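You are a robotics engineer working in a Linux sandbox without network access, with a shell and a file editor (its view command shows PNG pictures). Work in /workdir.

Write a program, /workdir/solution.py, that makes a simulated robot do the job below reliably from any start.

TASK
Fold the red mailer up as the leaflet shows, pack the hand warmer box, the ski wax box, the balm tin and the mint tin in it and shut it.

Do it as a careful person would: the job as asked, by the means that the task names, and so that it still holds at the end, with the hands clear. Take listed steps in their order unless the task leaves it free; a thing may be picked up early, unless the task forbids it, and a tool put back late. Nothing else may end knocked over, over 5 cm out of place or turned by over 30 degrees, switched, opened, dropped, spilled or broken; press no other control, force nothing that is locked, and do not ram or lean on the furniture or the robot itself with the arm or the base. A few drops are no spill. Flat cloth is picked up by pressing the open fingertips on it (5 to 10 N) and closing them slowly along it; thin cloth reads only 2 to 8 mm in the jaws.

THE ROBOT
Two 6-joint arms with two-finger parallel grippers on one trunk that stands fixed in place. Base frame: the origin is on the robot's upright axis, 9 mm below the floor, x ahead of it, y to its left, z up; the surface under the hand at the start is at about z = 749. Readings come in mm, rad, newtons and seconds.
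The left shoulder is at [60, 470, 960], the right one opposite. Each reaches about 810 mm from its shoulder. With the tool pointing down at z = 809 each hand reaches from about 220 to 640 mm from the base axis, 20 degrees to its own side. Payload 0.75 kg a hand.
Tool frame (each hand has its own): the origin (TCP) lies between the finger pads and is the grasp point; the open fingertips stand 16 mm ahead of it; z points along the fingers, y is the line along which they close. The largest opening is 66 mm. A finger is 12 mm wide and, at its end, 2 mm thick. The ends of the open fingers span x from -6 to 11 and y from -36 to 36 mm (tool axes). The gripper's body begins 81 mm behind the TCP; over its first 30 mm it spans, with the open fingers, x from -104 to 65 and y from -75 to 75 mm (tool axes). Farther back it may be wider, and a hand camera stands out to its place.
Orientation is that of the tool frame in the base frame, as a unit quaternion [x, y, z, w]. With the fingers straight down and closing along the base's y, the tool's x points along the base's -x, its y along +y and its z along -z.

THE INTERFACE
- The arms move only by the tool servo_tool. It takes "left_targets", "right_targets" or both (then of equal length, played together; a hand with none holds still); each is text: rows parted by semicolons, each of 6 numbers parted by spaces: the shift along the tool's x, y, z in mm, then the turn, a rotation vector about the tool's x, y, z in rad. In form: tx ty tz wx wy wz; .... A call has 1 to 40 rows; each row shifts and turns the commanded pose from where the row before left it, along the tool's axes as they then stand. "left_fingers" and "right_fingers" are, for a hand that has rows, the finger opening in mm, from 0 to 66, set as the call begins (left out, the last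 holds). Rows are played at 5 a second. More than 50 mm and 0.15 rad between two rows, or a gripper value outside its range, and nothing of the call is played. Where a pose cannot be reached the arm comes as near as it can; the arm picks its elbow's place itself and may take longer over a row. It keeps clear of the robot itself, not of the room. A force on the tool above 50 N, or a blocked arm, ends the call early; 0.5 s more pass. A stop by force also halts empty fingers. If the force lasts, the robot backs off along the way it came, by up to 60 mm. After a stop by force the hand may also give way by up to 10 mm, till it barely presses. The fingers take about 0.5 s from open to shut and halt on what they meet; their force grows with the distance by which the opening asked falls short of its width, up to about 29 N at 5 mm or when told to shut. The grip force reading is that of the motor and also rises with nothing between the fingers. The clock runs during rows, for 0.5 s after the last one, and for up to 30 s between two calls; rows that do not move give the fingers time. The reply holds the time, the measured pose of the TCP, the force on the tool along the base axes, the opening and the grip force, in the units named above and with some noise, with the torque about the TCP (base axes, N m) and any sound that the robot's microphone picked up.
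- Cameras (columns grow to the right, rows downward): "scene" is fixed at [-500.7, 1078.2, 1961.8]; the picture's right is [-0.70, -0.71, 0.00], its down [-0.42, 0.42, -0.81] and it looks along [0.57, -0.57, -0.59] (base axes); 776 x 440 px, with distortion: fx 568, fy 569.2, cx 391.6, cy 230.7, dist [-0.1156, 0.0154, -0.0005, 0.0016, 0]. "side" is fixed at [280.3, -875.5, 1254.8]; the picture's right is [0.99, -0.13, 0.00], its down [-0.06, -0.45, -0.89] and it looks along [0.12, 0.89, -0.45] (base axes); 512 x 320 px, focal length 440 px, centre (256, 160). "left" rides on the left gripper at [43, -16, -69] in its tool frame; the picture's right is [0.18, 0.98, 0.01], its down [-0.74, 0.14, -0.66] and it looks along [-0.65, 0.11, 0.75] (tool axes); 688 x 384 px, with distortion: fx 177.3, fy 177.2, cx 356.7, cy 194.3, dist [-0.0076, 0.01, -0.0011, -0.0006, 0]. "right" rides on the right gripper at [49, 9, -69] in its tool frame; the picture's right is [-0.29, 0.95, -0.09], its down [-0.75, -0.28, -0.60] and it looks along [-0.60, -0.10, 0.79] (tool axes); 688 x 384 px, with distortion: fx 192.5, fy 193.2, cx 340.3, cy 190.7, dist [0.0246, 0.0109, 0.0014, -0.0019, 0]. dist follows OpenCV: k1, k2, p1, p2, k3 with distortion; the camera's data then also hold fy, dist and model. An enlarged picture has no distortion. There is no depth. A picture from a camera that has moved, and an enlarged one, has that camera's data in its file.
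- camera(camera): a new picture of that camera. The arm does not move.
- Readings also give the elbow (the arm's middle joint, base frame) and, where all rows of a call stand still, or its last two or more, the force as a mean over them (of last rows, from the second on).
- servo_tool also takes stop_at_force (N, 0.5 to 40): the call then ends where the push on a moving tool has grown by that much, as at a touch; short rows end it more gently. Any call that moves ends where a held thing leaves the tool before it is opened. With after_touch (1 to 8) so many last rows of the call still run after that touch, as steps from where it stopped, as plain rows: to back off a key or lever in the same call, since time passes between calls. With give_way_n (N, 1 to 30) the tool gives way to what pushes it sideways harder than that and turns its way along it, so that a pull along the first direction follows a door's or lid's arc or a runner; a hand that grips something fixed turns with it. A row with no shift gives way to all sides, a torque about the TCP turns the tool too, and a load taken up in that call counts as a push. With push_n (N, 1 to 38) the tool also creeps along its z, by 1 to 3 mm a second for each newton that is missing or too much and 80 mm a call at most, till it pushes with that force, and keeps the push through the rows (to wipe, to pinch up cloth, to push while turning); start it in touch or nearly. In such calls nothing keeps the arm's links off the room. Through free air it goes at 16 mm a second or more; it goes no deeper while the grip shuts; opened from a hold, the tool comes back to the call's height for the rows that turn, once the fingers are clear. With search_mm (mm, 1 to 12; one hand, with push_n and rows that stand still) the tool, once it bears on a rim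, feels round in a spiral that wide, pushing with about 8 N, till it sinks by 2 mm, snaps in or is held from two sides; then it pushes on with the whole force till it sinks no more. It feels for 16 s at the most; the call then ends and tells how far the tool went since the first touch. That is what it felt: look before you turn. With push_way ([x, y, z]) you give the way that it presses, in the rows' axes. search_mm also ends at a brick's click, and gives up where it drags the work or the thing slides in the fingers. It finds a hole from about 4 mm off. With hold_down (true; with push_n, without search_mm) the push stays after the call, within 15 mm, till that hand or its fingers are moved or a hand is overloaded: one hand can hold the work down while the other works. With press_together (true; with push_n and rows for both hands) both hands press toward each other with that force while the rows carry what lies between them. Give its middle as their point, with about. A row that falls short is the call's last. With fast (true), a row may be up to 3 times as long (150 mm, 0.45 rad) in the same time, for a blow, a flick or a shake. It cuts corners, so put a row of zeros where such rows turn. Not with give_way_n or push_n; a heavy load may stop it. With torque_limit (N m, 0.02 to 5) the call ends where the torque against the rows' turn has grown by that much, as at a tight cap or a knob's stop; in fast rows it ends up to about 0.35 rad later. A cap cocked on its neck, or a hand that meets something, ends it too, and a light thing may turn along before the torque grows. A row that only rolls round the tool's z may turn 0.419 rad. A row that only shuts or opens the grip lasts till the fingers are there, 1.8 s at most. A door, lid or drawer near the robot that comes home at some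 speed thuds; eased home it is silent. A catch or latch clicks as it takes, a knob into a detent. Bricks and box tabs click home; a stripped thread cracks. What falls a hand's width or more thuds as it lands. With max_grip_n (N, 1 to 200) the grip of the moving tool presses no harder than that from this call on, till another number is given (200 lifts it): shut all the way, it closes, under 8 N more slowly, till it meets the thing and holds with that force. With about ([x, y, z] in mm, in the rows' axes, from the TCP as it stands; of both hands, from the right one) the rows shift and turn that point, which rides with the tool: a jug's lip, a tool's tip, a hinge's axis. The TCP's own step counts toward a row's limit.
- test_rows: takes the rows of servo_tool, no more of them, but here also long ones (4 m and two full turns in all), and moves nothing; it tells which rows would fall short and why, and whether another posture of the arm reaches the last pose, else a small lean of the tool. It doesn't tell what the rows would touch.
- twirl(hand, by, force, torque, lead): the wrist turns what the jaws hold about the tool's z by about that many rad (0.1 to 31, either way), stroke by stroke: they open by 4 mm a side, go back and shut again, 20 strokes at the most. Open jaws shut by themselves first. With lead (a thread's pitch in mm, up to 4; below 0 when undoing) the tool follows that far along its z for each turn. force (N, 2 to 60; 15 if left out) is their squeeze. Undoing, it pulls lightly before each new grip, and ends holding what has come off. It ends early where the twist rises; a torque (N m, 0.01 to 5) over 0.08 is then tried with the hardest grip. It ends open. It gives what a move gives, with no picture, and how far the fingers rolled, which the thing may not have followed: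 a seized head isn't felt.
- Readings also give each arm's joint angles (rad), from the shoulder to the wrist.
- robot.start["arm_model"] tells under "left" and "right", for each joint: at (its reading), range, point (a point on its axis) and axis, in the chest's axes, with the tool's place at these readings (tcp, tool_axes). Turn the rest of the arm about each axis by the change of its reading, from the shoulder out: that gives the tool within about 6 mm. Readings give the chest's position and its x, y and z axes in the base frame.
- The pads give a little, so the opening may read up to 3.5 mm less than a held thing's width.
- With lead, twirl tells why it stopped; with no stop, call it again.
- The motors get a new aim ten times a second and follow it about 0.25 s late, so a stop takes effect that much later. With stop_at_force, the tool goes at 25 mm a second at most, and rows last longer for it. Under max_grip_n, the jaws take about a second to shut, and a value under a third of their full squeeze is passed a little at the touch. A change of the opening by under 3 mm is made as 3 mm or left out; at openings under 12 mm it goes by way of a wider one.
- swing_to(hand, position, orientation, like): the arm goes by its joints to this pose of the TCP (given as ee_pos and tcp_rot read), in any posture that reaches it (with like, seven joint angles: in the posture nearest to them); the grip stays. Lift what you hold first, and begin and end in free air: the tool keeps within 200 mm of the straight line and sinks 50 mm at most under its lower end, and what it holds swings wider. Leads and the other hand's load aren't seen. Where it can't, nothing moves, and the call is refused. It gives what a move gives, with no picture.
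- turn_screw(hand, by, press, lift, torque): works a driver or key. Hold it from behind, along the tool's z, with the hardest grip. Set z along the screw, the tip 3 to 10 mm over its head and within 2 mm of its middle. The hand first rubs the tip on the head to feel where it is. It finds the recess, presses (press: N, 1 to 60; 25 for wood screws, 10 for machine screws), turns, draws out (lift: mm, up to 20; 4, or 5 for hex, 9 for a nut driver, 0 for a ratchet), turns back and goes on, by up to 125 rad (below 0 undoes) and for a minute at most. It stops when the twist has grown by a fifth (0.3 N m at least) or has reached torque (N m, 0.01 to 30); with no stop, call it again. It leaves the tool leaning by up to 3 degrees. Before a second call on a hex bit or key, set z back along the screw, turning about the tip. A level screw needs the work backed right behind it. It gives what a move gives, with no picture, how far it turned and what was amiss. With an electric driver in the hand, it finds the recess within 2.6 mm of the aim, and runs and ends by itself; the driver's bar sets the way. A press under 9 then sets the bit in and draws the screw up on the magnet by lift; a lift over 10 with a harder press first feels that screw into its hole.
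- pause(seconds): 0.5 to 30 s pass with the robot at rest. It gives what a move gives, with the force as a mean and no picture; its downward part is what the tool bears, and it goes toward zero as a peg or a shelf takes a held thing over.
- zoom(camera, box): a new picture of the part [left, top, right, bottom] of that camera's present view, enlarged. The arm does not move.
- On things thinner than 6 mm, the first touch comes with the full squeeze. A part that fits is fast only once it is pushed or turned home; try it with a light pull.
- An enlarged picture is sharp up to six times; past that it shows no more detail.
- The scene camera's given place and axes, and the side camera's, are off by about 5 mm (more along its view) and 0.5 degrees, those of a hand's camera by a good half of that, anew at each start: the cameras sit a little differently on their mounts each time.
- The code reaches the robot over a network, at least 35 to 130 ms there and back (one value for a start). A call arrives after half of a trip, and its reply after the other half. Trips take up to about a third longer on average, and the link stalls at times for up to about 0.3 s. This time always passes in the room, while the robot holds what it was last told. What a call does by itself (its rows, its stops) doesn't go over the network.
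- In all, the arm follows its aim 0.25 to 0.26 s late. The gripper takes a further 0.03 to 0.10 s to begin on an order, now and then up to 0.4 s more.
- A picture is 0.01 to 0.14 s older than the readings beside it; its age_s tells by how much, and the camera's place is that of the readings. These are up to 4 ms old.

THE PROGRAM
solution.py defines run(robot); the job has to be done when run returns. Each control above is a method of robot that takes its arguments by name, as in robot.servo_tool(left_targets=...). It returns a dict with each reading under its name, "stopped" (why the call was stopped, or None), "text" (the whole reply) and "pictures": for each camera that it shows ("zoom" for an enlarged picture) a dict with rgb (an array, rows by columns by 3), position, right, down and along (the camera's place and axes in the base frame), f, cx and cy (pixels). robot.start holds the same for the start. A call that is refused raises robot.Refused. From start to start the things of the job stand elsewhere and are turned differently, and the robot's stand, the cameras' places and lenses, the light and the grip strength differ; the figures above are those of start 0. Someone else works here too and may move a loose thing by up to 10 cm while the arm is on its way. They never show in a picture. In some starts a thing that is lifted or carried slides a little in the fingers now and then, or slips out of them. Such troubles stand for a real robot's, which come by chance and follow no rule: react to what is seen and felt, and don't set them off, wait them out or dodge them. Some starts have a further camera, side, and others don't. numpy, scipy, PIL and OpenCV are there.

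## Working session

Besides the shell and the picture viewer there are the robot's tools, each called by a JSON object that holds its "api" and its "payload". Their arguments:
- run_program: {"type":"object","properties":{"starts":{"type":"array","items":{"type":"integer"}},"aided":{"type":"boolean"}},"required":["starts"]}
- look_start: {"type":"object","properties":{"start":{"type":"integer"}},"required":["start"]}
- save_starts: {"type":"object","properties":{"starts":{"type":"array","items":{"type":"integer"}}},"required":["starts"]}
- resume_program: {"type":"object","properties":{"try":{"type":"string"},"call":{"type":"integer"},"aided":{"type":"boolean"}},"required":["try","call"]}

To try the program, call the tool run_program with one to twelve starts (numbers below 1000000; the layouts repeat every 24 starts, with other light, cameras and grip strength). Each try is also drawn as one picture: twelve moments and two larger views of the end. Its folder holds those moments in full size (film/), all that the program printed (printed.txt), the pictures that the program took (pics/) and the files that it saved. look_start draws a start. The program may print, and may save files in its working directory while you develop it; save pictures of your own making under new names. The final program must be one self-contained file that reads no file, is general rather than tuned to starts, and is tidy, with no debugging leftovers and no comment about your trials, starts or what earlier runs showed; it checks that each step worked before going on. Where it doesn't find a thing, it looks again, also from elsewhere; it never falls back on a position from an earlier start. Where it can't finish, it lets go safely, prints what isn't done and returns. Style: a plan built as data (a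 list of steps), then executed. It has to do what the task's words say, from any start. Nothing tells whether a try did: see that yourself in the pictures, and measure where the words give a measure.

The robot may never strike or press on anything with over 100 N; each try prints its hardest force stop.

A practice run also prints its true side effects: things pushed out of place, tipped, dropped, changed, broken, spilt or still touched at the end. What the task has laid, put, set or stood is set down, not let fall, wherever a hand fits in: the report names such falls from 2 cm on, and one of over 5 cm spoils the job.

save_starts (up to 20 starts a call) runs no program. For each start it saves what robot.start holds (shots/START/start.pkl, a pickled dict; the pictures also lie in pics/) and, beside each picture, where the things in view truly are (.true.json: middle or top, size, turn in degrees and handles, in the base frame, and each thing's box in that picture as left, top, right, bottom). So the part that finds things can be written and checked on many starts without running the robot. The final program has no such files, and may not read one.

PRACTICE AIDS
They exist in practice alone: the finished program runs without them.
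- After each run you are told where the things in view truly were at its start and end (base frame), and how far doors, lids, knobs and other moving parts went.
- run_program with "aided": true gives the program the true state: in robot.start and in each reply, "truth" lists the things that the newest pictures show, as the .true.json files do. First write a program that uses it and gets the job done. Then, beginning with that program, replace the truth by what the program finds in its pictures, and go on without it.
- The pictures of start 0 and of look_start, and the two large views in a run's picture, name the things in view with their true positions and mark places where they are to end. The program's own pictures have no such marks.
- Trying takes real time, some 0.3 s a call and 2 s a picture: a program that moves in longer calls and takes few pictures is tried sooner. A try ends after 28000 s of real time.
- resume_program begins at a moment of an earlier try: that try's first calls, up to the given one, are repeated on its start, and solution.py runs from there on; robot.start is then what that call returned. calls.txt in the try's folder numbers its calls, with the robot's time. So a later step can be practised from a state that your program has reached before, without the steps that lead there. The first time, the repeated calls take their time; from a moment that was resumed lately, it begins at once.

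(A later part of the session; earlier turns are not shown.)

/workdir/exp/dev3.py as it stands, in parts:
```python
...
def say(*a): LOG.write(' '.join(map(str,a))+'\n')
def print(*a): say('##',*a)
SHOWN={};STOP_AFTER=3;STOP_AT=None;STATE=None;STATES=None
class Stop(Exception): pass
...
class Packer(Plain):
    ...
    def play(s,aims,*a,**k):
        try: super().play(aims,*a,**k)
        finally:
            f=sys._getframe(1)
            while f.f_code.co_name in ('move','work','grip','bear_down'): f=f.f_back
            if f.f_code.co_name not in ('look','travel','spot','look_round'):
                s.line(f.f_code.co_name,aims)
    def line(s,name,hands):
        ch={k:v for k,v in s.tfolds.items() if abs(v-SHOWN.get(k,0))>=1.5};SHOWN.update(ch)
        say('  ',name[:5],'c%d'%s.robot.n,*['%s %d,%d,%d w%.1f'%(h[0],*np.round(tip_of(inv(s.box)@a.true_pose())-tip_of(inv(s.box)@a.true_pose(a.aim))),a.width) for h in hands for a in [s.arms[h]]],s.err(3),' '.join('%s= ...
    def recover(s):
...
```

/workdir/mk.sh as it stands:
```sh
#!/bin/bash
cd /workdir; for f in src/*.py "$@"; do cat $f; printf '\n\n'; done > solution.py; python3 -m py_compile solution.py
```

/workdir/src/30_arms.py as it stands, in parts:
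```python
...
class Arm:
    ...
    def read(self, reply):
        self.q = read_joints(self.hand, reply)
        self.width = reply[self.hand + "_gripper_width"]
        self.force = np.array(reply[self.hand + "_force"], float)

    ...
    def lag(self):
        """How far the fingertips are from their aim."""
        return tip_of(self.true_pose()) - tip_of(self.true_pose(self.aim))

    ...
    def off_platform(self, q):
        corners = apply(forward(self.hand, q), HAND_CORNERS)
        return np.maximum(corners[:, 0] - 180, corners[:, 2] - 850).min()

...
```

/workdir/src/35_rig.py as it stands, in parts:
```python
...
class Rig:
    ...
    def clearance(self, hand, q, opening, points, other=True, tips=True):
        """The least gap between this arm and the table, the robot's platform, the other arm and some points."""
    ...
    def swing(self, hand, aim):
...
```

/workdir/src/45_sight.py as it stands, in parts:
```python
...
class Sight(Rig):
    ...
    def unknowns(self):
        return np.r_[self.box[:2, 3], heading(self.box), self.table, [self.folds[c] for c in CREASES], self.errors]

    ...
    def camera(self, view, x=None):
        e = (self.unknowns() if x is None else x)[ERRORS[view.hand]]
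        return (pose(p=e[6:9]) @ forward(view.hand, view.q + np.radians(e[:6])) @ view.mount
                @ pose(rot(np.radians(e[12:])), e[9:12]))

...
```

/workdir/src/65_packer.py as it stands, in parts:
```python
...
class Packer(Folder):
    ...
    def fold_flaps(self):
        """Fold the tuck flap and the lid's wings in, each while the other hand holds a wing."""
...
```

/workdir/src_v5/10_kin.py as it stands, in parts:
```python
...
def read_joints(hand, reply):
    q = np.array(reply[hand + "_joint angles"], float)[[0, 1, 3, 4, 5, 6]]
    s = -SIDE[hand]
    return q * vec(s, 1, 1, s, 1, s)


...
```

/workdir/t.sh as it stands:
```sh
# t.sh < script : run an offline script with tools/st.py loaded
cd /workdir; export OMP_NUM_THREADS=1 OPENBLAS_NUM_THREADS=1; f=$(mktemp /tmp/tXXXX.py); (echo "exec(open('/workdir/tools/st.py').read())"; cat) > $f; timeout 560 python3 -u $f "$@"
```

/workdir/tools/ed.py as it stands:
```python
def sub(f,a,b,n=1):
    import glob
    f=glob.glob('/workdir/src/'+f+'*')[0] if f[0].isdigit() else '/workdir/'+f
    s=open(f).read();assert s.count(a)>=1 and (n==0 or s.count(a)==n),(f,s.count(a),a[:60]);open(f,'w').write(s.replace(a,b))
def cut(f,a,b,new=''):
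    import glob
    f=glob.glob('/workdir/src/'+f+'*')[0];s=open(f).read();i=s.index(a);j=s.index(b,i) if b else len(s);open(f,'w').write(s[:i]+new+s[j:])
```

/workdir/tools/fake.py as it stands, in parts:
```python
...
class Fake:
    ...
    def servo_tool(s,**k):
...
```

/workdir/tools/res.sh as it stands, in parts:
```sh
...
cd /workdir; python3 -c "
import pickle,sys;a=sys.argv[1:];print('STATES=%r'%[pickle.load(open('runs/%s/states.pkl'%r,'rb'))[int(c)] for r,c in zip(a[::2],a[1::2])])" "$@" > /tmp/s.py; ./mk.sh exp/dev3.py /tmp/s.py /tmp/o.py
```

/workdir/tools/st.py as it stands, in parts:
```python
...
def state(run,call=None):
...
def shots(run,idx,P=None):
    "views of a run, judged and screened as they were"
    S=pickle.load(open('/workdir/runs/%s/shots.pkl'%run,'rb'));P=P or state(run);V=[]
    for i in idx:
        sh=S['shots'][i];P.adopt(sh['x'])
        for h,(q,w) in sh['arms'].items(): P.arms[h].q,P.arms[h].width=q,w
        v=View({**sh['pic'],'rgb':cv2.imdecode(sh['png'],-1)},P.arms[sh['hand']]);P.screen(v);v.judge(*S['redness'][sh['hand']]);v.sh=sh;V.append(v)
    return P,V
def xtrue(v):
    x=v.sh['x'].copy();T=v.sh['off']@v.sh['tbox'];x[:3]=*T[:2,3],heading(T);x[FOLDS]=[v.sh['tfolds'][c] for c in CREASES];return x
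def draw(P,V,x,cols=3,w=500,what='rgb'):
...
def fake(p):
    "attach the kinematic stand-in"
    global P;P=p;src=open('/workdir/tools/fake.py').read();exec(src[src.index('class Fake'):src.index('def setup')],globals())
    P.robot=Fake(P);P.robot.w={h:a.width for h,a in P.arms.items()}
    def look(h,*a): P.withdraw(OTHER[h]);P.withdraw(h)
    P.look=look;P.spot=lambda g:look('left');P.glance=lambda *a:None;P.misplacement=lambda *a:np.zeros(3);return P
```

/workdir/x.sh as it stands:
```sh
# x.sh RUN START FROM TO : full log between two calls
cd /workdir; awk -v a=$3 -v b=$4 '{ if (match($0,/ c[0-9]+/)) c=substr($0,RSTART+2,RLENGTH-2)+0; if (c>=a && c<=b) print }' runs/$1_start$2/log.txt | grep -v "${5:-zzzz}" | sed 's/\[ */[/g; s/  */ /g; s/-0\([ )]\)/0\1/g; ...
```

```bash
cd /workdir && ./x.sh 072 8 835 925 "moved\|let_g\|glance\|relea\|## at" | cut -c1-130; echo;  ./x.sh 072 8 535 575 "moved\|let_g\|glance\|relea\|## at\|seat_" | cut -c1-130; echo; ./x.sh 072 10 795 905 "moved\|glance\|relea\|## at" | cut -c1-130; grep -B8 -A8 "53 N" runs/072_start10/log.txt | cut -c1-150 | head -24
```

```text
 pinch c839 r 0,-1,0 w25.7 
 pinch c840 r 0,0,-1 w8.6 
 lead_ c841 r 1,0,-1 w8.6 d-33,-75,15 
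 fold c842 r 1,1,-1 w25.7 d-33,-75,15 
 fold c843 r 0,1,-1 w25.7 d-33,-75,15 
# shift c856 t1503 v132:3 cpu4 (462 -76 -111) d0,4,1 
 pinch c861 l -2,0,-2 w22.2 d0,4,1 
 pinch c862 l -1,-1,-2 w2.0 d0,4,1 
 tuck_ c865 l 6,3,20 w2.7 r -1,4,3 w0.0 d-7,30,18 tuck=55 t+=96 i+=84 w+=53 w-=108
 tuck_ c866 l 0,0,1 w2.0 r 0,-1,-1 w0.0 d6,20,9 lid=-2 w-=65
## While trying to shut the lid: the lid's wings have not gone in.
# recover c883 t1551 v136:2 cpu1 (451 -62 -119) d0,4,0 i+=90/84 w-=64
 pinch c890 l 0,-1,-1 w23.0 d0,4,0 
 pinch c891 l -1,-1,-1 w2.0 d0,4,0 
 tuck_ c894 l 2,5,20 w2.7 r 0,2,1 w0.0 d0,29,17 tuck=49 w-=109
 tuck_ c895 l 0,0,1 w2.0 r -1,-1,0 w0.0 d4,21,8 lid=0 w-=71
## While trying to shut the lid: the lid's wings have not gone in.
# recover c919 t1613 v139:3 cpu4 (443 -49 -127) d-1,6,1 tuck=46/49 i+=90/84

# roll_strip c549 t981 v86:2 cpu1 (412 -22 -73) d0,2,0 F=101/88 B=89 o+=90 i+=90 fe-=84 be-=76
 pinch c556 l 8,4,21 w25.4 d-24,1,0 F=88 B=90
 pinch c557 l 11,3,23 w0.0 d-27,-7,0 F=90
## While trying to raise the left side wall and roll it in: the fingers missed the card.
# recover c573 t1022 v89:3 cpu4 (430 -46 -72) d0,2,1 F=91 be-=82/75

# shift c803 t1394 v126:2 cpu1 (317 27 -89) d-2,0,0 
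 pinch c810 r -1,1,0 w26.0 
 pinch c811 r -1,1,0 w1.8 
 pinch c815 l -9,17,15 w26.0 d5,-12,8 lid=-2 tuck=-4 w+=-6
 pinch c816 l -10,20,16 w0.0 d1,-7,4 tuck=-1 w+=-4
## While trying to fold the tuck flap and the lid's wings: the fingers missed the card.
# recover c835 t1446 v129:2 cpu1 (326 27 -91) d0,3,0 
 pinch c843 r -1,1,0 w26.0 
 pinch c844 r -1,1,-1 w1.8 
 pinch c847 l 0,1,0 w26.0 
 pinch c848 l 0,1,-1 w1.8 
 lead_ c849 l 0,0,2 w1.8 lid=0 tuck=114
 lead_ c850 l 0,1,0 w1.8 tuck=63
 fold c851 l 0,1,0 w25.9 tuck=58
 fold c852 l 1,0,0 w25.9 
 pinch c856 l -3,15,18 w26.3 lid=-4 w-=-35
 pinch c857 l -5,20,20 w0.0 w-=-30
## While trying to fold the tuck flap and the lid's wings: the fingers missed the card.
# recover c881 t1523 v132:3 cpu3 (326 26 -90) d1,1,-1 tuck=57 w-=-13
 pinch c890 r 1,1,-2 w26.0 
 pinch c891 r 0,1,-2 w1.8 
 pinch c895 l 0,1,2 w25.9 
 pinch c896 l 0,1,2 w1.9 
 lead_ c897 l -1,1,1 w1.8 lid=0 w-=112
 lead_ c898 l -1,1,1 w1.8 w-=60
 lead_ c899 r -1,-1,-1 w1.8 w+=111
 lead_ c900 r -1,1,-1 w1.8 w+=61
 let_g c901 l -1,1,2 w25.9 w-=56
 let_g c902 l -1,2,0 w25.9 
 let_g c903 r -1,0,-1 w25.9 w+=56
 let_g c904 r 1,0,0 w25.9 
   carry c179 r 1,0,1 w52.4  
   carry c180 r 1,1,2 w52.4  
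   glance v42
   crank c186 r 0,-1,-1 w66.0  
   crank c187 r -1,1,2 w65.9  
   crank c188 r -1,1,1 w65.8  
   crank c189 r -2,0,1 w59.2  
   crank c190 r 6,0,1 w48.3  fe+=48
  TEXT ['stopped in row 2 (right hand): the force on the tool passed its limit at 53 N (the readings are from after the stop)']
   crank c191 r 0,0,0 w61.7  fe+=20
## While trying to fold the front wall up: a move was cut short: stopped in row 2 (right hand): the force on the tool passed its limit at 53 N (the re
## at [('raise_front', 1655), ('lift_wall', 1645), ('crank', 1516), ('work', 668), ('move', 632), ('play', 2104), ('play', 609), ('heed', 489)] c191
   relea c193 r 2,0,1 w64.5  
   relea c196 r 1,1,-2 w65.7  
# recover c203 t315 v43:2 cpu1 (371 -10 -80) d0,-1,0 
   glance v45
   pinch c208 r -1,-2,0 w25.7  
   pinch c209 r 1,0,1 w1.8  fe+=50
   lead_ c210 r -2,-1,1 w1.8 d-24,-19,-16 
```

```bash
cd /workdir && ./t.sh <<'E'
for c in (803,835,881):
  P=fake(state('072_start10',c));pl=P.play
  def play(aims,*a,**k):
    if 'left' in aims and len(aims['left'])>3 and sys._getframe(3).f_code.co_name=='pinch':
        a0=P.arms['left'];print(c,np.degrees(aims['left'][0]).round(),np.degrees(aims['left'][-1]).round(),'plat',a0.off_platform(aims['left'][-1]).round(),'other',[P.clearance('left',q,26,P.things).round() for q in aims['left'][::4]])
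    pl(aims,*a,**k)
  P.play=play;P.shift=lambda g:print('shift');P.fold_flaps()
P,V=shots('072_start8',[132,133,134],state('072_start8',856));x=state('072_start8',856).unknowns();draw(P,V,x)
print(x[:4],xtrue(V[-1])[:4],[v.hand for v in V]);print(x[20:].reshape(2,-1))
E
grep "# cal" runs/072_start*/log.txt | tr '\n' ' '
```

```text
803 [-25.  14. 121.  82. -58. -48.] [-29.  17. 118.  79. -49. -46.] plat 133.0 other [np.float64(168.0), np.float64(155.0)]
803 [-21.  14. 125.  93. -45. -50.] [-24.  18. 123.  89. -43. -47.] plat 126.0 other [np.float64(124.0), np.float64(108.0)]
835 [-23.  18. 116. -94.  62. -49.] [-27.  20. 113. -97.  59. -49.] plat 142.0 other [np.float64(141.0), np.float64(131.0)]
835 [-19.  17. 120.  98. -55. -53.] [-23.  21. 118.  94. -46. -51.] plat 146.0 other [np.float64(128.0), np.float64(112.0)]
881 [-18.  23. 110. 108. -65. -52.] [-21.  26. 109. 105. -55. -51.] plat 166.0 other [np.float64(128.0), np.float64(112.0)]
[ 461.6  -75.6 -110.5  730.5] [ 458.   -74.6 -111.2  730.5] ['right', 'right', 'left']
[[ 1.3 -0.1  0.2 -3.5  0.4  1.3 -0.1  1.3 -0.6  1.5 -0.1  2.7 -0.   0.3  0.2]
 [-0.5  0.2  0.2  1.  -0.2  2.7 -0.  -1.2  1.1  1.1 -1.5  3.8 -0.2  0.2  0.1]]
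runs/072_start0/log.txt:# cal [ 2.3 -0.  -1.4] runs/072_start10/log.txt:# cal [ 8.  -1.8 -0.2] runs/072_start11/log.txt:# cal [-3.2 -1.5 -2.3] runs/072_start3/log.txt:# cal [-1.5 -0.8  1.4] runs/072_start4/log.txt:# cal [ 0.4 -1.4 -2.1] runs/072_start5/log.txt:# cal [ 2.   3.  -0.3] runs/072_start6/log.txt:# cal [1.2 3.9 1.2] runs/072_start7/log.txt:# cal [-0.6 -0.5 -0. ] runs/072_start8/log.txt:# cal [-0.5 -0.4 -1.1] runs/072_start9/log.txt:# cal [-7.6  3.6  1.1] 
```

View /tmp/m.png

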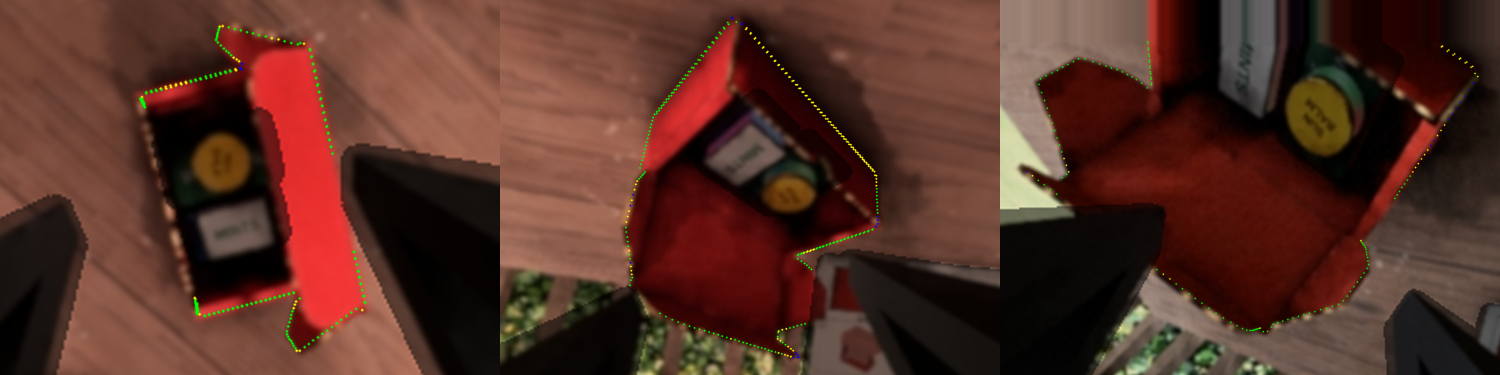

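```bash
cd /workdir && cat tools/res.sh; python3 - <<'E'
exec(open('tools/ed.py').read())
sub('exp/dev3.py',"""    def line(s,name,hands):
""","""    def swing(s,h,q):
        super().swing(h,q);a=s.arms[h]
        if np.linalg.norm(a.lag())>9 and sys._getframe(1).f_code.co_name=='travel': say('  SWING c%d'%s.robot.n,h,a.lag(),np.degrees(a.aim),np.degrees(a.q-a.aim),a.force)
    def line(s,name,hands):
        for h in hands:
            a=s.arms[h]
            if np.linalg.norm(a.lag())>14: say('  LAG',h,np.degrees(a.aim).round(),np.degrees(a.q-a.aim),a.force)
""")
E
tools/res.sh 072_start10 803; cat /tmp/o.py | cut -c1-100
```

```text
# res.sh RUN_startN CALL [RUN_startN CALL ...]: build a solution that resumes from the states saved at those calls (picked by time)
cd /workdir; python3 -c "
import pickle,sys;a=sys.argv[1:];print('STATES=%r'%[pickle.load(open('runs/%s/states.pkl'%r,'rb'))[int(c)] for r,c in zip(a[::2],a[1::2])])" "$@" > /tmp/s.py; ./mk.sh exp/dev3.py /tmp/s.py /tmp/o.py
STOP_AFTER=7
```

```bash
cd /workdir && python3 - <<'E'
exec(open('tools/ed.py').read())
sub('exp/dev3.py',"""        try: super().play(aims,*a,**k)
        finally:
            f=sys._getframe(1)
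            while f.f_code.co_name in ('move','work','grip','bear_down'): f=f.f_back
""","""        f=sys._getframe(1)
        while f.f_code.co_name in ('move','work','grip','bear_down'): f=f.f_back
        while f.f_code.co_name in SPLIT and len(next(iter(aims.values())))>4:
            super().play({h:p[:4] for h,p in aims.items()},*a,**k);s.line('.',aims);aims={h:p[4:] for h,p in aims.items()}
        try: super().play(aims,*a,**k)
        finally:
""")
sub('exp/dev3.py',"SHOWN={};","SHOWN={};SPLIT=();")
E
printf "STOP_AFTER=1\nSPLIT=('tuck_wings',)\nSTOP_AT=lambda s:True\n" > /tmp/o.py; tools/res.sh 072_start10 803 072_start8 856
```

```text
(no output)
```

{"api": "resume_program", "payload": {"try": "072_start10", "call": 802, "aided": true}}

```text
start 10: the program ran to its end; ended at 1421 s after 14 calls; force stops 1, the hardest at 52 N; side effects: post box flap is still touched; post box right dust is still touched; picture: runs/073_start10/film.png
truly, at the start (base frame, mm): red mailer middle [364.0, -8.0, 745.0], turned -80.0 degrees; hand warmer box middle [419.0, 312.0, 752.0], turned -8.0 degrees; red mailer inside top [368.0, -7.0, 746.0], turned -80.0 degrees; ski wax box middle [263.0, -281.0, 752.0], turned -171.0 degrees; balm tin middle [536.0, -197.0, 752.0], turned 129.0 degrees; mint tin middle [465.0, 210.0, 752.0], turned 79.0 degrees; red mailer right inner wall middle [397.0, -191.0, 745.0], turned to -0.0 degrees (shut 90.0, open 0.0); red mailer right wall top middle [392.0, -160.0, 745.0], turned to -0.0 degrees (shut 90.0, open 0.0); red mailer left inner wall middle [330.0, 175.0, 745.0], turned to -0.0 degrees (shut 90.0, open 0.0); red mailer left back ear middle [421.0, 117.0, 745.0], turned to 0.0 degrees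 (shut 90.0, open 0.0); red mailer right outer wall middle [386.0, -128.0, 745.0], turned to -0.0 degrees (shut 90.0, open 0.0); red mailer left wall top middle [336.0, 145.0, 745.0], turned to -0.0 degrees (shut 90.0, open 0.0); red mailer left lid wing middle [502.0, 122.0, 745.0], turned to 0.0 degrees (shut 90.0, open 0.0); red mailer right front ear middle [306.0, -133.0, 745.0], turned to -0.0 degrees (shut 90.0, open 0.0); red mailer left outer wall middle [341.0, 113.0, 745.0], turned to -0.0 degrees (shut 90.0, open 0.0); red mailer right back ear middle [462.0, -104.0, 745.0], turned to 0.0 degrees (shut 90.0, open 0.0)
truly, at the end (base frame, mm): red mailer middle [316.0, 29.0, 746.0], turned -93.0 degrees; hand warmer box middle [319.0, 58.0, 756.0], turned -4.0 degrees; red mailer inside top [320.0, 29.0, 747.0], turned -93.0 degrees; ski wax box middle [319.0, -2.0, 756.0], turned 177.0 degrees; balm tin middle [319.0, 56.0, 774.0], turned 7.0 degrees; mint tin middle [315.0, -5.0, 774.0], turned -3.0 degrees; red mailer right lid wing middle [369.0, -77.0, 853.0], turned to -4.3 degrees (shut 90.0, open 0.0); red mailer tuck flap middle [376.0, 26.0, 928.0], turned to -1.2 degrees (shut 90.0, open 0.0); red mailer right wall top middle [313.0, -61.0, 803.0], turned to 92.0 degrees (shut 90.0, open 0.0); red mailer left lid wing middle [373.0, 129.0, 854.0], turned to 9.1 degrees (shut 90.0, open 0.0); red mailer right back ear middle [342.0, -62.0, 773.0], turned to 89.4 degrees (shut 90.0, open 0.0); red mailer right outer wall middle [312.0, -65.0, 775.0], turned to 89.5 degrees (shut 90.0, open 0.0); red mailer right inner wall middle [313.0, -57.0, 775.0], turned to 87.3 degrees (shut 90.0, open 0.0); red mailer lid middle [372.0, 26.0, 853.0],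 turned to -1.9 degrees (shut 90.0, open 0.0); red mailer right front ear middle [283.0, -60.0, 773.0], turned to 89.4 degrees (shut 90.0, open 0.0); red mailer back wall middle [368.0, 27.0, 774.0], turned to 89.4 degrees (shut 90.0, open 0.0)
truly, parts that move: red mailer right inner wall turns from 90 (shut) to 0 (open) degrees: -0 at the start, -0 to 110.1 on the way, 87.3 at the end; red mailer right wall top turns from 90 (shut) to 0 (open) degrees: -0 at the start, -0 to 98.1 on the way, 92 at the end; red mailer left inner wall turns from 90 (shut) to 0 (open) degrees: -0 at the start, -0 to 109.8 on the way, 85.9 at the end; red mailer left back ear turns from 90 (shut) to 0 (open) degrees: 0 at the start, -1.4 to 134.1 on the way, 89.4 at the end; red mailer right outer wall turns from 90 (shut) to 0 (open) degrees: -0 at the start, -0.8 to 90.4 on the way, 89.5 at the end; red mailer left wall top turns from 90 (shut) to 0 (open) degrees: -0 at the start, -0 to 99.6 on the way, 93.3 at the end; red mailer left lid wing turns from 90 (shut) to 0 (open) degrees: 0 at the start, 0 to 10.2 on the way, 9.1 at the end; red mailer right front ear turns from 90 (shut) to 0 (open) degrees: -0 at the start, -22.8 to 146.4 on the way, 89.4 at the end
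```

{"api": "resume_program", "payload": {"try": "072_start8", "call": 855, "aided": true}}

```text
start 8: the program ran to its end; ended at 1598 s after 67 calls; force stops 0; side effects: none; picture: runs/074_start8/film.png
truly, at the start (base frame, mm): red mailer middle [418.0, 45.0, 733.0], turned 154.0 degrees; hand warmer box middle [248.0, 269.0, 741.0], turned -88.0 degrees; red mailer inside top [416.0, 42.0, 735.0], turned 154.0 degrees; ski wax box middle [503.0, -327.0, 741.0], turned 179.0 degrees; balm tin middle [425.0, 207.0, 741.0], turned -140.0 degrees; mint tin middle [333.0, -374.0, 740.0], turned -142.0 degrees; red mailer tuck flap middle [314.0, -165.0, 733.0], turned to -0.0 degrees (shut 90.0, open 0.0); red mailer right front ear middle [352.0, 166.0, 733.0], turned to -0.0 degrees (shut 90.0, open 0.0); red mailer left lid wing middle [439.0, -144.0, 733.0], turned to 0.0 degrees (shut 90.0, open 0.0); red mailer lid middle [347.0, -98.0, 733.0], turned to -0.0 degrees (shut 90.0, open 0.0); red mailer front wall middle [454.0, 117.0, 733.0], turned to 0.0 degrees (shut 90.0, open 0.0); red mailer right outer wall middle [308.0, 100.0, 733.0], turned to -0.0 degrees (shut 90.0, open 0.0); red mailer right wall top middle [279.0, 114.0, 733.0], turned to -0.0 degrees (shut 90.0, open 0.0); red mailer right inner wall middle [251.0, 128.0, 733.0], turned to -0.0 degrees (shut 90.0, open 0.0); red mailer left back ear middle [484.0, -75.0, 733.0], turned to 0.0 degrees (shut 90.0, open 0.0); red mailer back wall middle [382.0, -27.0, 733.0], turned to -0.0 degrees (shut 90.0, open 0.0)
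truly, at the end (base frame, mm): red mailer middle [528.0, 92.0, 733.0], turned -54.0 degrees; hand warmer box middle [535.0, 76.0, 744.0], turned 36.0 degrees; red mailer inside top [531.0, 94.0, 735.0], turned -54.0 degrees; ski wax box middle [562.0, 37.0, 744.0], turned 36.0 degrees; balm tin middle [547.0, 82.0, 762.0], turned -110.0 degrees; mint tin middle [573.0, 43.0, 762.0], turned 36.0 degrees; red mailer tuck flap middle [498.0, 70.0, 859.0], turned to 71.3 degrees (shut 90.0, open 0.0); red mailer left lid wing middle [481.0, 160.0, 816.0], turned to 86.9 degrees (shut 90.0, open 0.0); red mailer left wall top middle [474.0, 164.0, 791.0], turned to 95.0 degrees (shut 90.0, open 0.0); red mailer lid middle [543.0, 103.0, 830.0], turned to 39.5 degrees (shut 90.0, open 0.0); red mailer left front ear middle [451.0, 147.0, 761.0], turned to 89.4 degrees (shut 90.0, open 0.0); red mailer left outer wall middle [472.0, 167.0, 762.0], turned to 89.5 degrees (shut 90.0, open 0.0); red mailer left inner wall middle [476.0, 161.0, 762.0], turned to 84.2 degrees (shut 90.0, open 0.0); red mailer left back ear middle [498.0, 181.0, 761.0], turned to 89.4 degrees (shut 90.0, open 0.0); red mailer front wall middle [486.0, 61.0, 762.0], turned to 89.5 degrees (shut 90.0, open 0.0); red mailer right lid wing middle [579.0, 26.0, 816.0], turned to 87.2 degrees (shut 90.0, open 0.0)
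truly, parts that move: red mailer tuck flap turns from 90 (shut) to 0 (open) degrees: -0 at the start, -0.4 to 126.3 on the way, 71.3 at the end; red mailer right front ear turns from 90 (shut) to 0 (open) degrees: -0 at the start, -14.8 to 147.4 on the way, 89.4 at the end; red mailer left lid wing turns from 90 (shut) to 0 (open) degrees: 0 at the start, 0 to 111 on the way, 86.9 at the end; red mailer lid turns from 90 (shut) to 0 (open) degrees: -0 at the start, -0.7 to 78.6 on the way, 39.5 at the end; red mailer front wall turns from 90 (shut) to 0 (open) degrees: 0 at the start, -0.2 to 143.9 on the way, 89.5 at the end; red mailer right outer wall turns from 90 (shut) to 0 (open) degrees: -0 at the start, -0 to 90.4 on the way, 89.5 at the end; red mailer right wall top turns from 90 (shut) to 0 (open) degrees: -0 at the start, -0 to 98.2 on the way, 87.5 at the end; red mailer right inner wall turns from 90 (shut) to 0 (open) degrees: -0 at the start, -0 to 108.5 on the way, 92.7 at the end
```

```bash
cd /workdir && ./x.sh 073 10 0 2000 "moved\|glance" | cut -c1-170; echo; ./x.sh 074 8 0 2000 "moved\|glance" | cut -c1-130
```

```text
 pinch c811 r -1,0,1 w26.0 F=89 B=89 o+=90 t+=92 i+=87 fe+=89 be+=89 o-=90 t-=93 i-=86 fe-=89 be-=89 w-=9
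 pinch c812 r -1,1,0 w1.8 
 SWING c813 left [-3.4 5.3 16.3] [-27. 17.4 94.4 20.4 14. -92.8] [0.3 -2.2 1. 0.2 -0.2 -0. ] [-4.6 3.3 0.3]
 LAG left [-29. 17. 118. 79. -49. -46.] [2. -1.3 -0.4 -1.1 -0.1 0.4] [-2.3 18.2 13.1]
 pinch c816 l -9,17,15 w26.1 d5,-12,8 lid=-2 tuck=-5 w+=-7
 LAG left [-29. 17. 118. 79. -49. -46.] [2.3 -1.3 -0.6 -1.1 0. 0.3] [-2.8 19.8 13.2]
 pinch c817 l -10,20,16 w0.0 d1,-7,5 tuck=-1 w+=-4
## While trying to fold the tuck flap and the lid's wings: the fingers missed the card.
## at [('fold_flaps', 1855), ('fold', 1486), ('pinch', 1470)] c817
## stop

 pinch c863 l -1,0,-1 w21.8 F=90 B=90 tuck=58 o+=90 t+=86 i+=93 fe+=89 be+=89 w+=56 o-=90 t-=94 i-=86 fe-=89 be-=89 w-=56
 pinch c864 l -1,1,-1 w2.0 
 . c867 l -1,1,-1 w2.0 r 1,1,1 w0.0 
 . c868 l -2,1,-1 w2.0 r 0,0,2 w0.0 d1,4,2 w+=61 w-=86
 . c869 l -2,1,-1 w2.0 r 0,1,0 w0.0 d2,5,2 w+=76 w-=102
 . c870 l -3,3,-1 w2.0 r 1,0,-2 w0.0 w+=107 w-=95
 . c871 l -4,1,-1 w2.0 r 0,0,0 w0.0 d0,-7,-4 w-=92
 . c872 l -3,2,2 w2.0 r 1,1,-2 w0.0 d1,-4,-2 w-=94
 tuck_ c873 l -1,3,6 w2.0 r 0,1,0 w0.0 d1,-4,0 tilt3 w+=93 w-=92
 tuck_ c874 r -1,-1,0 w0.0 d1,-4,0 tilt3 w+=87
 shut c878 r -1,2,3 w60.8 lid=40 tuck=63
 let_g c879 l -1,2,3 w12.1 w-=88
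 let_g c880 l 1,1,-1 w11.7 d2,4,0 
 shut c881 l 0,0,0 w11.7 d2,4,0 
 hold_ c885 l 0,0,1 w0.0 d2,4,0 tuck=65
 hold_ c886 l 3,-2,-1 w0.0 d2,5,0 t-=95 i-=84 w-=92
 shut c887 r -2,0,1 w60.8 d2,5,0 
 shut c888 r -1,0,2 w58.1 d2,5,0 lid=43 tuck=72
 shut c889 r -3,-2,4 w50.3 d2,5,0 tuck=93
 shut c890 r -3,-2,6 w42.9 d2,4,0 tuck=107
 shut c891 r -3,-2,5 w34.3 d2,3,0 lid=47 tuck=125 w-=94
 shut c892 r -4,-2,4 w34.7 d2,3,0 lid=55
 shut c893 r -3,-3,2 w34.7 w-=96
 shut c894 r -2,0,4 w36.7 lid=61
 shut c895 r -2,-1,1 w36.7 lid=62
 shut c896 r -1,1,5 w36.7 lid=67 tuck=118 w-=97
 shut c897 r -1,1,5 w36.7 
 shut c898 r -1,1,5 w36.7 
 shut c899 r -1,-2,-3 w39.8 lid=76 tuck=101 w+=89 w-=106
 shut c900 r 1,1,-2 w60.1 d2,7,2 lid=78 tuck=99 w-=98
 shut c901 r 0,3,5 w59.7 d3,7,2 
 shut c902 r -2,5,12 w59.7 d4,6,2 
 shut c903 r -2,5,12 w59.7 d4,6,2 
 LAG left [-38. 42. 81. 129. -33. -147.] [-1.1 3.3 -0.1 -0.8 0.1 -0.3] [13.7 -20. -15.9]
 shut c904 l 9,-12,-33 w0.0 d14,15,-7 w-=94
 shut c906 r -1,0,0 w60.1 d25,16,-4 tilt2 lid=47 tuck=72 w-=91
# shut c923 t1598 v1:2 cpu3 (527 91 -54) d0,-1,1 lid=41 tuck=70 w+=86 i-=90/84 w-=92/87
## stop
```

View /workdir/runs/073_start10/film.png

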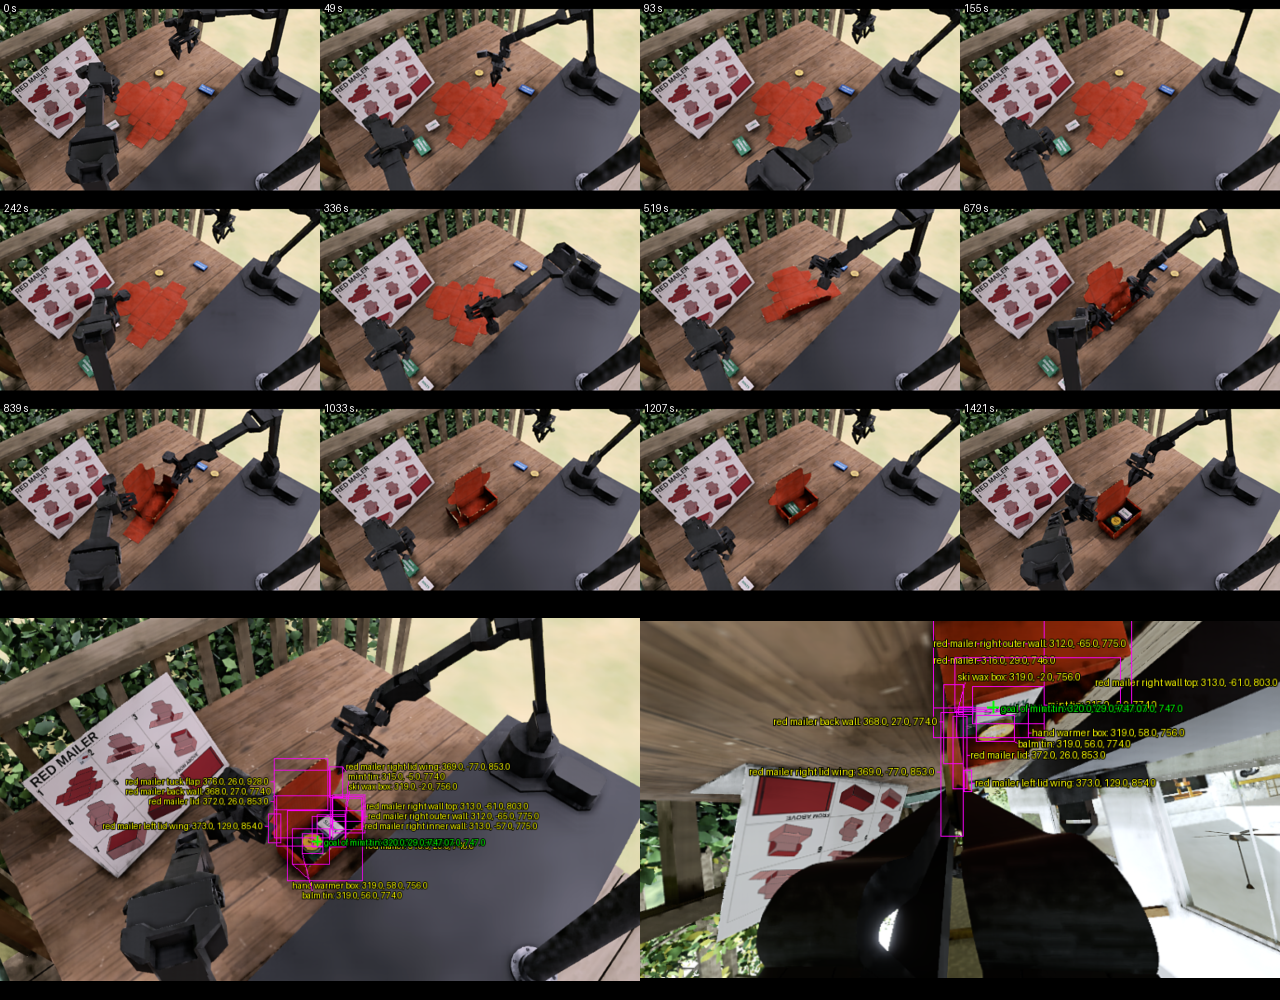

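```bash
cd /workdir && cat > solution.py <<'E'
import cv2,numpy as np
def run(robot):
    ims=[robot.zoom(camera='scene',box=[130,90,430,300])['pictures']['zoom']['rgb']]
    for c in ('left','right','side'):
        try: ims.append(robot.camera(camera=c)['pictures'][c]['rgb'])
        except Exception: ims.append(ims[0]*0)
    ims=[cv2.resize(np.asarray(i),(700,440)) for i in ims]
    cv2.imwrite('m.png',np.vstack([np.hstack(ims[:2]),np.hstack(ims[2:])])[...,::-1])
E
```

```text
(no output)
```

{"api": "resume_program", "payload": {"try": "072_start10", "call": 815}}

```text
start 10: the program ran to its end; ended at 1421 s after 4 calls; force stops 0; side effects: post box right dust is still touched; picture: runs/075_start10/film.png
truly, at the start (base frame, mm): red mailer middle [364.0, -8.0, 745.0], turned -80.0 degrees; hand warmer box middle [419.0, 312.0, 752.0], turned -8.0 degrees; red mailer inside top [368.0, -7.0, 746.0], turned -80.0 degrees; ski wax box middle [263.0, -281.0, 752.0], turned -171.0 degrees; balm tin middle [536.0, -197.0, 752.0], turned 129.0 degrees; mint tin middle [465.0, 210.0, 752.0], turned 79.0 degrees; red mailer right inner wall middle [397.0, -191.0, 745.0], turned to -0.0 degrees (shut 90.0, open 0.0); red mailer right wall top middle [392.0, -160.0, 745.0], turned to -0.0 degrees (shut 90.0, open 0.0); red mailer left inner wall middle [330.0, 175.0, 745.0], turned to -0.0 degrees (shut 90.0, open 0.0); red mailer left back ear middle [421.0, 117.0, 745.0], turned to 0.0 degrees (shut 90.0, open 0.0); red mailer right outer wall middle [386.0, -128.0, 745.0], turned to -0.0 degrees (shut 90.0, open 0.0); red mailer left wall top middle [336.0, 145.0, 745.0], turned to -0.0 degrees (shut 90.0, open 0.0); red mailer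 left lid wing middle [502.0, 122.0, 745.0], turned to 0.0 degrees (shut 90.0, open 0.0); red mailer right front ear middle [306.0, -133.0, 745.0], turned to -0.0 degrees (shut 90.0, open 0.0); red mailer left outer wall middle [341.0, 113.0, 745.0], turned to -0.0 degrees (shut 90.0, open 0.0); red mailer right back ear middle [462.0, -104.0, 745.0], turned to 0.0 degrees (shut 90.0, open 0.0)
truly, at the end (base frame, mm): red mailer middle [319.0, 31.0, 745.0], turned -93.0 degrees; hand warmer box middle [322.0, 60.0, 755.0], turned -5.0 degrees; red mailer inside top [323.0, 30.0, 746.0], turned -93.0 degrees; ski wax box middle [321.0, -1.0, 755.0], turned 177.0 degrees; balm tin middle [320.0, 58.0, 773.0], turned 7.0 degrees; mint tin middle [317.0, -3.0, 773.0], turned -3.0 degrees; red mailer right lid wing middle [368.0, -75.0, 853.0], turned to -4.0 degrees (shut 90.0, open 0.0); red mailer tuck flap middle [374.0, 28.0, 928.0], turned to -1.4 degrees (shut 90.0, open 0.0); red mailer right wall top middle [314.0, -59.0, 803.0], turned to 92.0 degrees (shut 90.0, open 0.0); red mailer left lid wing middle [374.0, 131.0, 853.0], turned to 9.1 degrees (shut 90.0, open 0.0); red mailer right back ear middle [343.0, -61.0, 772.0], turned to 89.4 degrees (shut 90.0, open 0.0); red mailer right outer wall middle [314.0, -63.0, 774.0], turned to 89.5 degrees (shut 90.0, open 0.0); red mailer right inner wall middle [314.0, -56.0, 774.0], turned to 87.3 degrees (shut 90.0, open 0.0); red mailer lid middle [372.0, 28.0, 853.0], turned to -0.8 degrees (shut 90.0, open 0.0); red mailer back wall middle [370.0, 28.0, 774.0], turned to 89.4 degrees (shut 90.0, open 0.0); red mailer left wall top middle [323.0, 121.0, 803.0], turned to 93.3 degrees (shut 90.0, open 0.0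)
truly, parts that move: red mailer right inner wall turns from 90 (shut) to 0 (open) degrees: -0 at the start, -0 to 87.3 on the way, 87.3 at the end; red mailer right wall top turns from 90 (shut) to 0 (open) degrees: -0 at the start, -0 to 92 on the way, 92 at the end; red mailer left inner wall turns from 90 (shut) to 0 (open) degrees: -0 at the start, -0 to 85.9 on the way, 85.9 at the end; red mailer left back ear turns from 90 (shut) to 0 (open) degrees: 0 at the start, 0 to 0 on the way, 0 at the end; red mailer right outer wall turns from 90 (shut) to 0 (open) degrees: -0 at the start, -0 to 89.5 on the way, 89.5 at the end; red mailer left wall top turns from 90 (shut) to 0 (open) degrees: -0 at the start, -0 to 93.3 on the way, 93.3 at the end; red mailer left lid wing turns from 90 (shut) to 0 (open) degrees: 0 at the start, 0 to 9.1 on the way, 9.1 at the end; red mailer right front ear turns from 90 (shut) to 0 (open) degrees: -0 at the start, -0 to -0 on the way, -0 at the end
```

View /workdir/runs/075_start10/m.png

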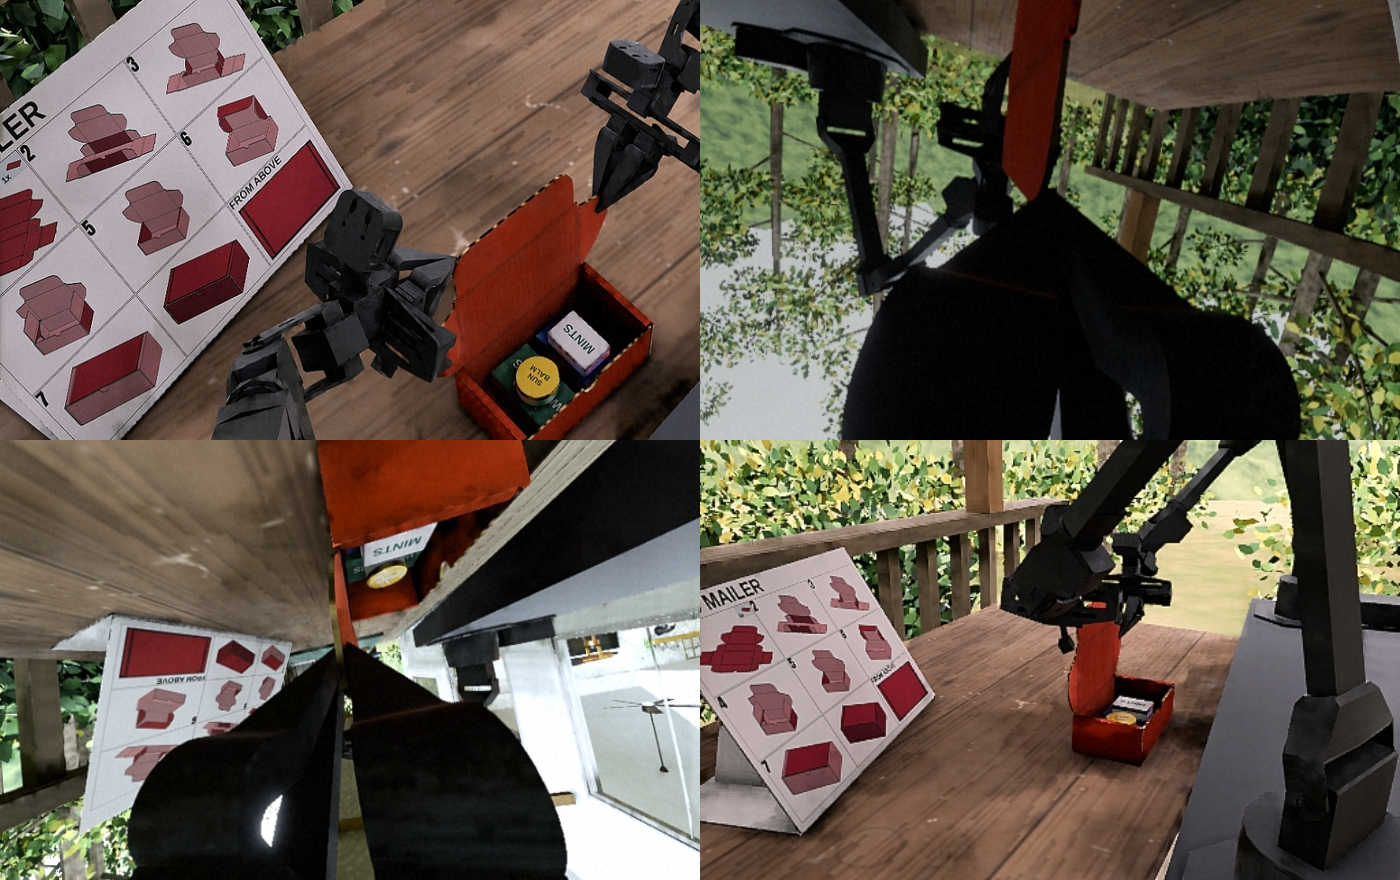

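```bash
cd /workdir && cat src/10_kin.py > solution.py && cat >> solution.py <<'E'
def run(robot):
    L=open('log.txt','w')
    def show(tag,r): L.write('%s %s %s %s %s\n'%(tag,r['left_ee_pos'],np.degrees(read_joints('left',r)).round(1).tolist(),r['left_force'],r['left_ft_torque']));L.flush()
    L.write(robot.start['text']+'\n')
    show('start',robot.start);show('pause',robot.pause(seconds=3))
    for row in ('0 0 -10','0 0 -10','0 0 -10','0 0 -10','0 0 10','0 0 10','0 0 10','0 0 10','-15 0 0','-15 0 0','-15 0 0','0 0 15','0 0 15','0 0 15'):
        show(row,robot.servo_tool(left_targets=row+' 0 0 0;0 0 0 0 0 0;0 0 0 0 0 0'))
E
```

```text
(no output)
```

{"api": "resume_program", "payload": {"try": "072_start10", "call": 815}}

```text
start 10: the program ran to its end; ended at 1441 s after 15 calls; force stops 0; side effects: post box right dust is still touched; picture: runs/076_start10/film.png
truly, at the start (base frame, mm): red mailer middle [364.0, -8.0, 745.0], turned -80.0 degrees; hand warmer box middle [419.0, 312.0, 752.0], turned -8.0 degrees; red mailer inside top [368.0, -7.0, 746.0], turned -80.0 degrees; ski wax box middle [263.0, -281.0, 752.0], turned -171.0 degrees; balm tin middle [536.0, -197.0, 752.0], turned 129.0 degrees; mint tin middle [465.0, 210.0, 752.0], turned 79.0 degrees; red mailer right inner wall middle [397.0, -191.0, 745.0], turned to -0.0 degrees (shut 90.0, open 0.0); red mailer right wall top middle [392.0, -160.0, 745.0], turned to -0.0 degrees (shut 90.0, open 0.0); red mailer left inner wall middle [330.0, 175.0, 745.0], turned to -0.0 degrees (shut 90.0, open 0.0); red mailer left back ear middle [421.0, 117.0, 745.0], turned to 0.0 degrees (shut 90.0, open 0.0); red mailer right outer wall middle [386.0, -128.0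, 745.0], turned to -0.0 degrees (shut 90.0, open 0.0); red mailer left wall top middle [336.0, 145.0, 745.0], turned to -0.0 degrees (shut 90.0, open 0.0); red mailer left lid wing middle [502.0, 122.0, 745.0], turned to 0.0 degrees (shut 90.0, open 0.0); red mailer right front ear middle [306.0, -133.0, 745.0], turned to -0.0 degrees (shut 90.0, open 0.0); red mailer left outer wall middle [341.0, 113.0, 745.0], turned to -0.0 degrees (shut 90.0, open 0.0); red mailer right back ear middle [462.0, -104.0, 745.0], turned to 0.0 degrees (shut 90.0, open 0.0)
truly, at the end (base frame, mm): red mailer middle [319.0, 31.0, 745.0], turned -93.0 degrees; hand warmer box middle [321.0, 60.0, 755.0], turned -5.0 degrees; red mailer inside top [323.0, 31.0, 746.0], turned -93.0 degrees; ski wax box middle [321.0, 0.0, 755.0], turned 177.0 degrees; balm tin middle [320.0, 58.0, 773.0], turned 7.0 degrees; mint tin middle [317.0, -3.0, 773.0], turned -3.0 degrees; red mailer right lid wing middle [367.0, -75.0, 853.0], turned to -3.9 degrees (shut 90.0, open 0.0); red mailer tuck flap middle [373.0, 28.0, 928.0], turned to -1.4 degrees (shut 90.0, open 0.0); red mailer right wall top middle [314.0, -59.0, 803.0], turned to 92.0 degrees (shut 90.0, open 0.0); red mailer right back ear middle [343.0, -60.0, 772.0], turned to 89.4 degrees (shut 90.0, open 0.0); red mailer right outer wall middle [314.0, -62.0, 774.0], turned to 89.5 degrees (shut 90.0, open 0.0); red mailer right inner wall middle [314.0, -55.0, 774.0], turned to 87.3 degrees (shut 90.0, open 0.0); red mailer lid middle [371.0, 28.0, 853.0], turned to -0.8 degrees (shut 90.0, open 0.0); red mailer back wall middle [370.0, 28.0, 774.0], turned to 89.7 degrees (shut 90.0, open 0.0); red mailer left lid wing middle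 [373.0, 131.0, 853.0], turned to 9.1 degrees (shut 90.0, open 0.0); red mailer front wall middle [267.0, 34.0, 773.0], turned to 89.4 degrees (shut 90.0, open 0.0)
truly, parts that move: red mailer right inner wall turns from 90 (shut) to 0 (open) degrees: -0 at the start, -0 to 87.3 on the way, 87.3 at the end; red mailer right wall top turns from 90 (shut) to 0 (open) degrees: -0 at the start, -0 to 92 on the way, 92 at the end; red mailer left inner wall turns from 90 (shut) to 0 (open) degrees: -0 at the start, -0 to -0 on the way, -0 at the end; red mailer left back ear turns from 90 (shut) to 0 (open) degrees: 0 at the start, 0 to 0 on the way, 0 at the end; red mailer right outer wall turns from 90 (shut) to 0 (open) degrees: -0 at the start, -0 to 89.5 on the way, 89.5 at the end; red mailer left wall top turns from 90 (shut) to 0 (open) degrees: -0 at the start, -0 to 93.3 on the way, 93.3 at the end; red mailer left lid wing turns from 90 (shut) to 0 (open) degrees: 0 at the start, 0 to 9.1 on the way, 9.1 at the end; red mailer right front ear turns from 90 (shut) to 0 (open) degrees: -0 at the start, -0 to -0 on the way, -0 at the end
```

```bash
cd /workdir && cat runs/076_start10/log.txt | grep -v "^right\|^chest"
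```

```text
time_s: 1420.5
left_ee_pos: [421.7, 128.0, 961.5]
left_tcp_rot: [0.529, 0.624, -0.346, 0.459]
left_force: [1.4, -0.6, -4.8]
left_ft_torque: [-0.1, 0.01, -0.15]
left_gripper_width: 0.0
left_grasp_force: 25.4
left_joint angles: [0.459, 0.271, 0.0, 2.047, -1.365, -0.843, 0.812]
left_elbow: [182.8, 409.0, 1233.1]
stops so far: 1, the hardest at 52 N
start [421.7, 128.0, 961.5] [-26.3, 15.5, 117.3, 78.2, -48.3, -46.5] [1.4, -0.6, -4.8] [-0.1, 0.01, -0.15]
pause [422.6, 128.1, 963.1] [-26.3, 15.3, 117.3, 77.9, -48.1, -46.5] [2.0, -1.0, -2.9] [-0.11, -0.04, -0.13]
0 0 -10 [422.6, 135.5, 968.4] [-25.3, 14.3, 118.0, 78.6, -49.0, -46.4] [5.6, -4.1, -2.3] [0.09, -0.02, 0.2]
0 0 -10 [420.6, 143.7, 972.9] [-24.1, 13.0, 119.0, 79.7, -49.9, -46.9] [5.8, -4.2, -2.2] [0.12, -0.01, 0.19]
0 0 -10 [418.2, 152.6, 975.4] [-23.0, 11.8, 120.2, 80.5, -50.7, -47.0] [6.1, -3.9, -2.9] [0.08, -0.02, 0.17]
0 0 -10 [415.6, 162.6, 979.4] [-21.6, 10.4, 121.4, 81.7, -51.8, -47.5] [5.4, -2.6, -2.2] [0.09, -0.04, 0.08]
0 0 10 [413.9, 156.0, 981.6] [-22.6, 10.3, 121.1, 80.8, -51.2, -47.3] [-3.6, 2.4, -1.2] [-0.06, -0.01, -0.2]
0 0 10 [416.1, 147.4, 983.2] [-23.9, 11.0, 120.1, 79.6, -50.3, -46.9] [-4.4, 3.1, 2.0] [-0.07, 0.0, -0.17]
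0 0 10 [418.4, 139.3, 980.9] [-24.9, 12.1, 119.0, 78.9, -49.5, -46.5] [-5.1, 2.4, 2.4] [-0.09, -0.02, -0.17]
0 0 10 [421.5, 130.6, 977.2] [-26.0, 13.5, 117.7, 77.9, -48.7, -46.3] [-4.6, 2.5, 1.1] [-0.1, 0.02, -0.12]
-15 0 0 [421.8, 125.2, 979.1] [-26.8, 13.5, 116.6, 79.3, -47.6, -49.1] [-1.3, 1.0, -2.7] [-0.14, 0.0, -0.07]
-15 0 0 [422.3, 120.8, 989.2] [-27.4, 12.7, 115.1, 81.4, -46.7, -52.7] [-0.7, 0.9, -4.3] [-0.13, 0.02, -0.12]
-15 0 0 [424.3, 114.9, 1003.6] [-28.0, 11.7, 113.2, 83.7, -45.7, -56.7] [0.6, 0.8, -3.7] [-0.11, 0.03, -0.11]
0 0 15 [424.9, 102.9, 1013.6] [-29.6, 11.7, 111.6, 82.7, -44.5, -56.3] [-5.3, 3.7, 0.0] [-0.06, -0.03, -0.17]
0 0 15 [428.6, 88.2, 1009.6] [-31.3, 13.8, 109.3, 81.8, -43.1, -56.2] [-5.3, 3.8, 1.0] [-0.02, 0.0, -0.17]
0 0 15 [432.4, 74.8, 1005.0] [-32.7, 15.9, 107.2, 80.9, -41.8, -56.1] [-3.9, 4.1, 0.9] [-0.08, 0.02, -0.16]
```

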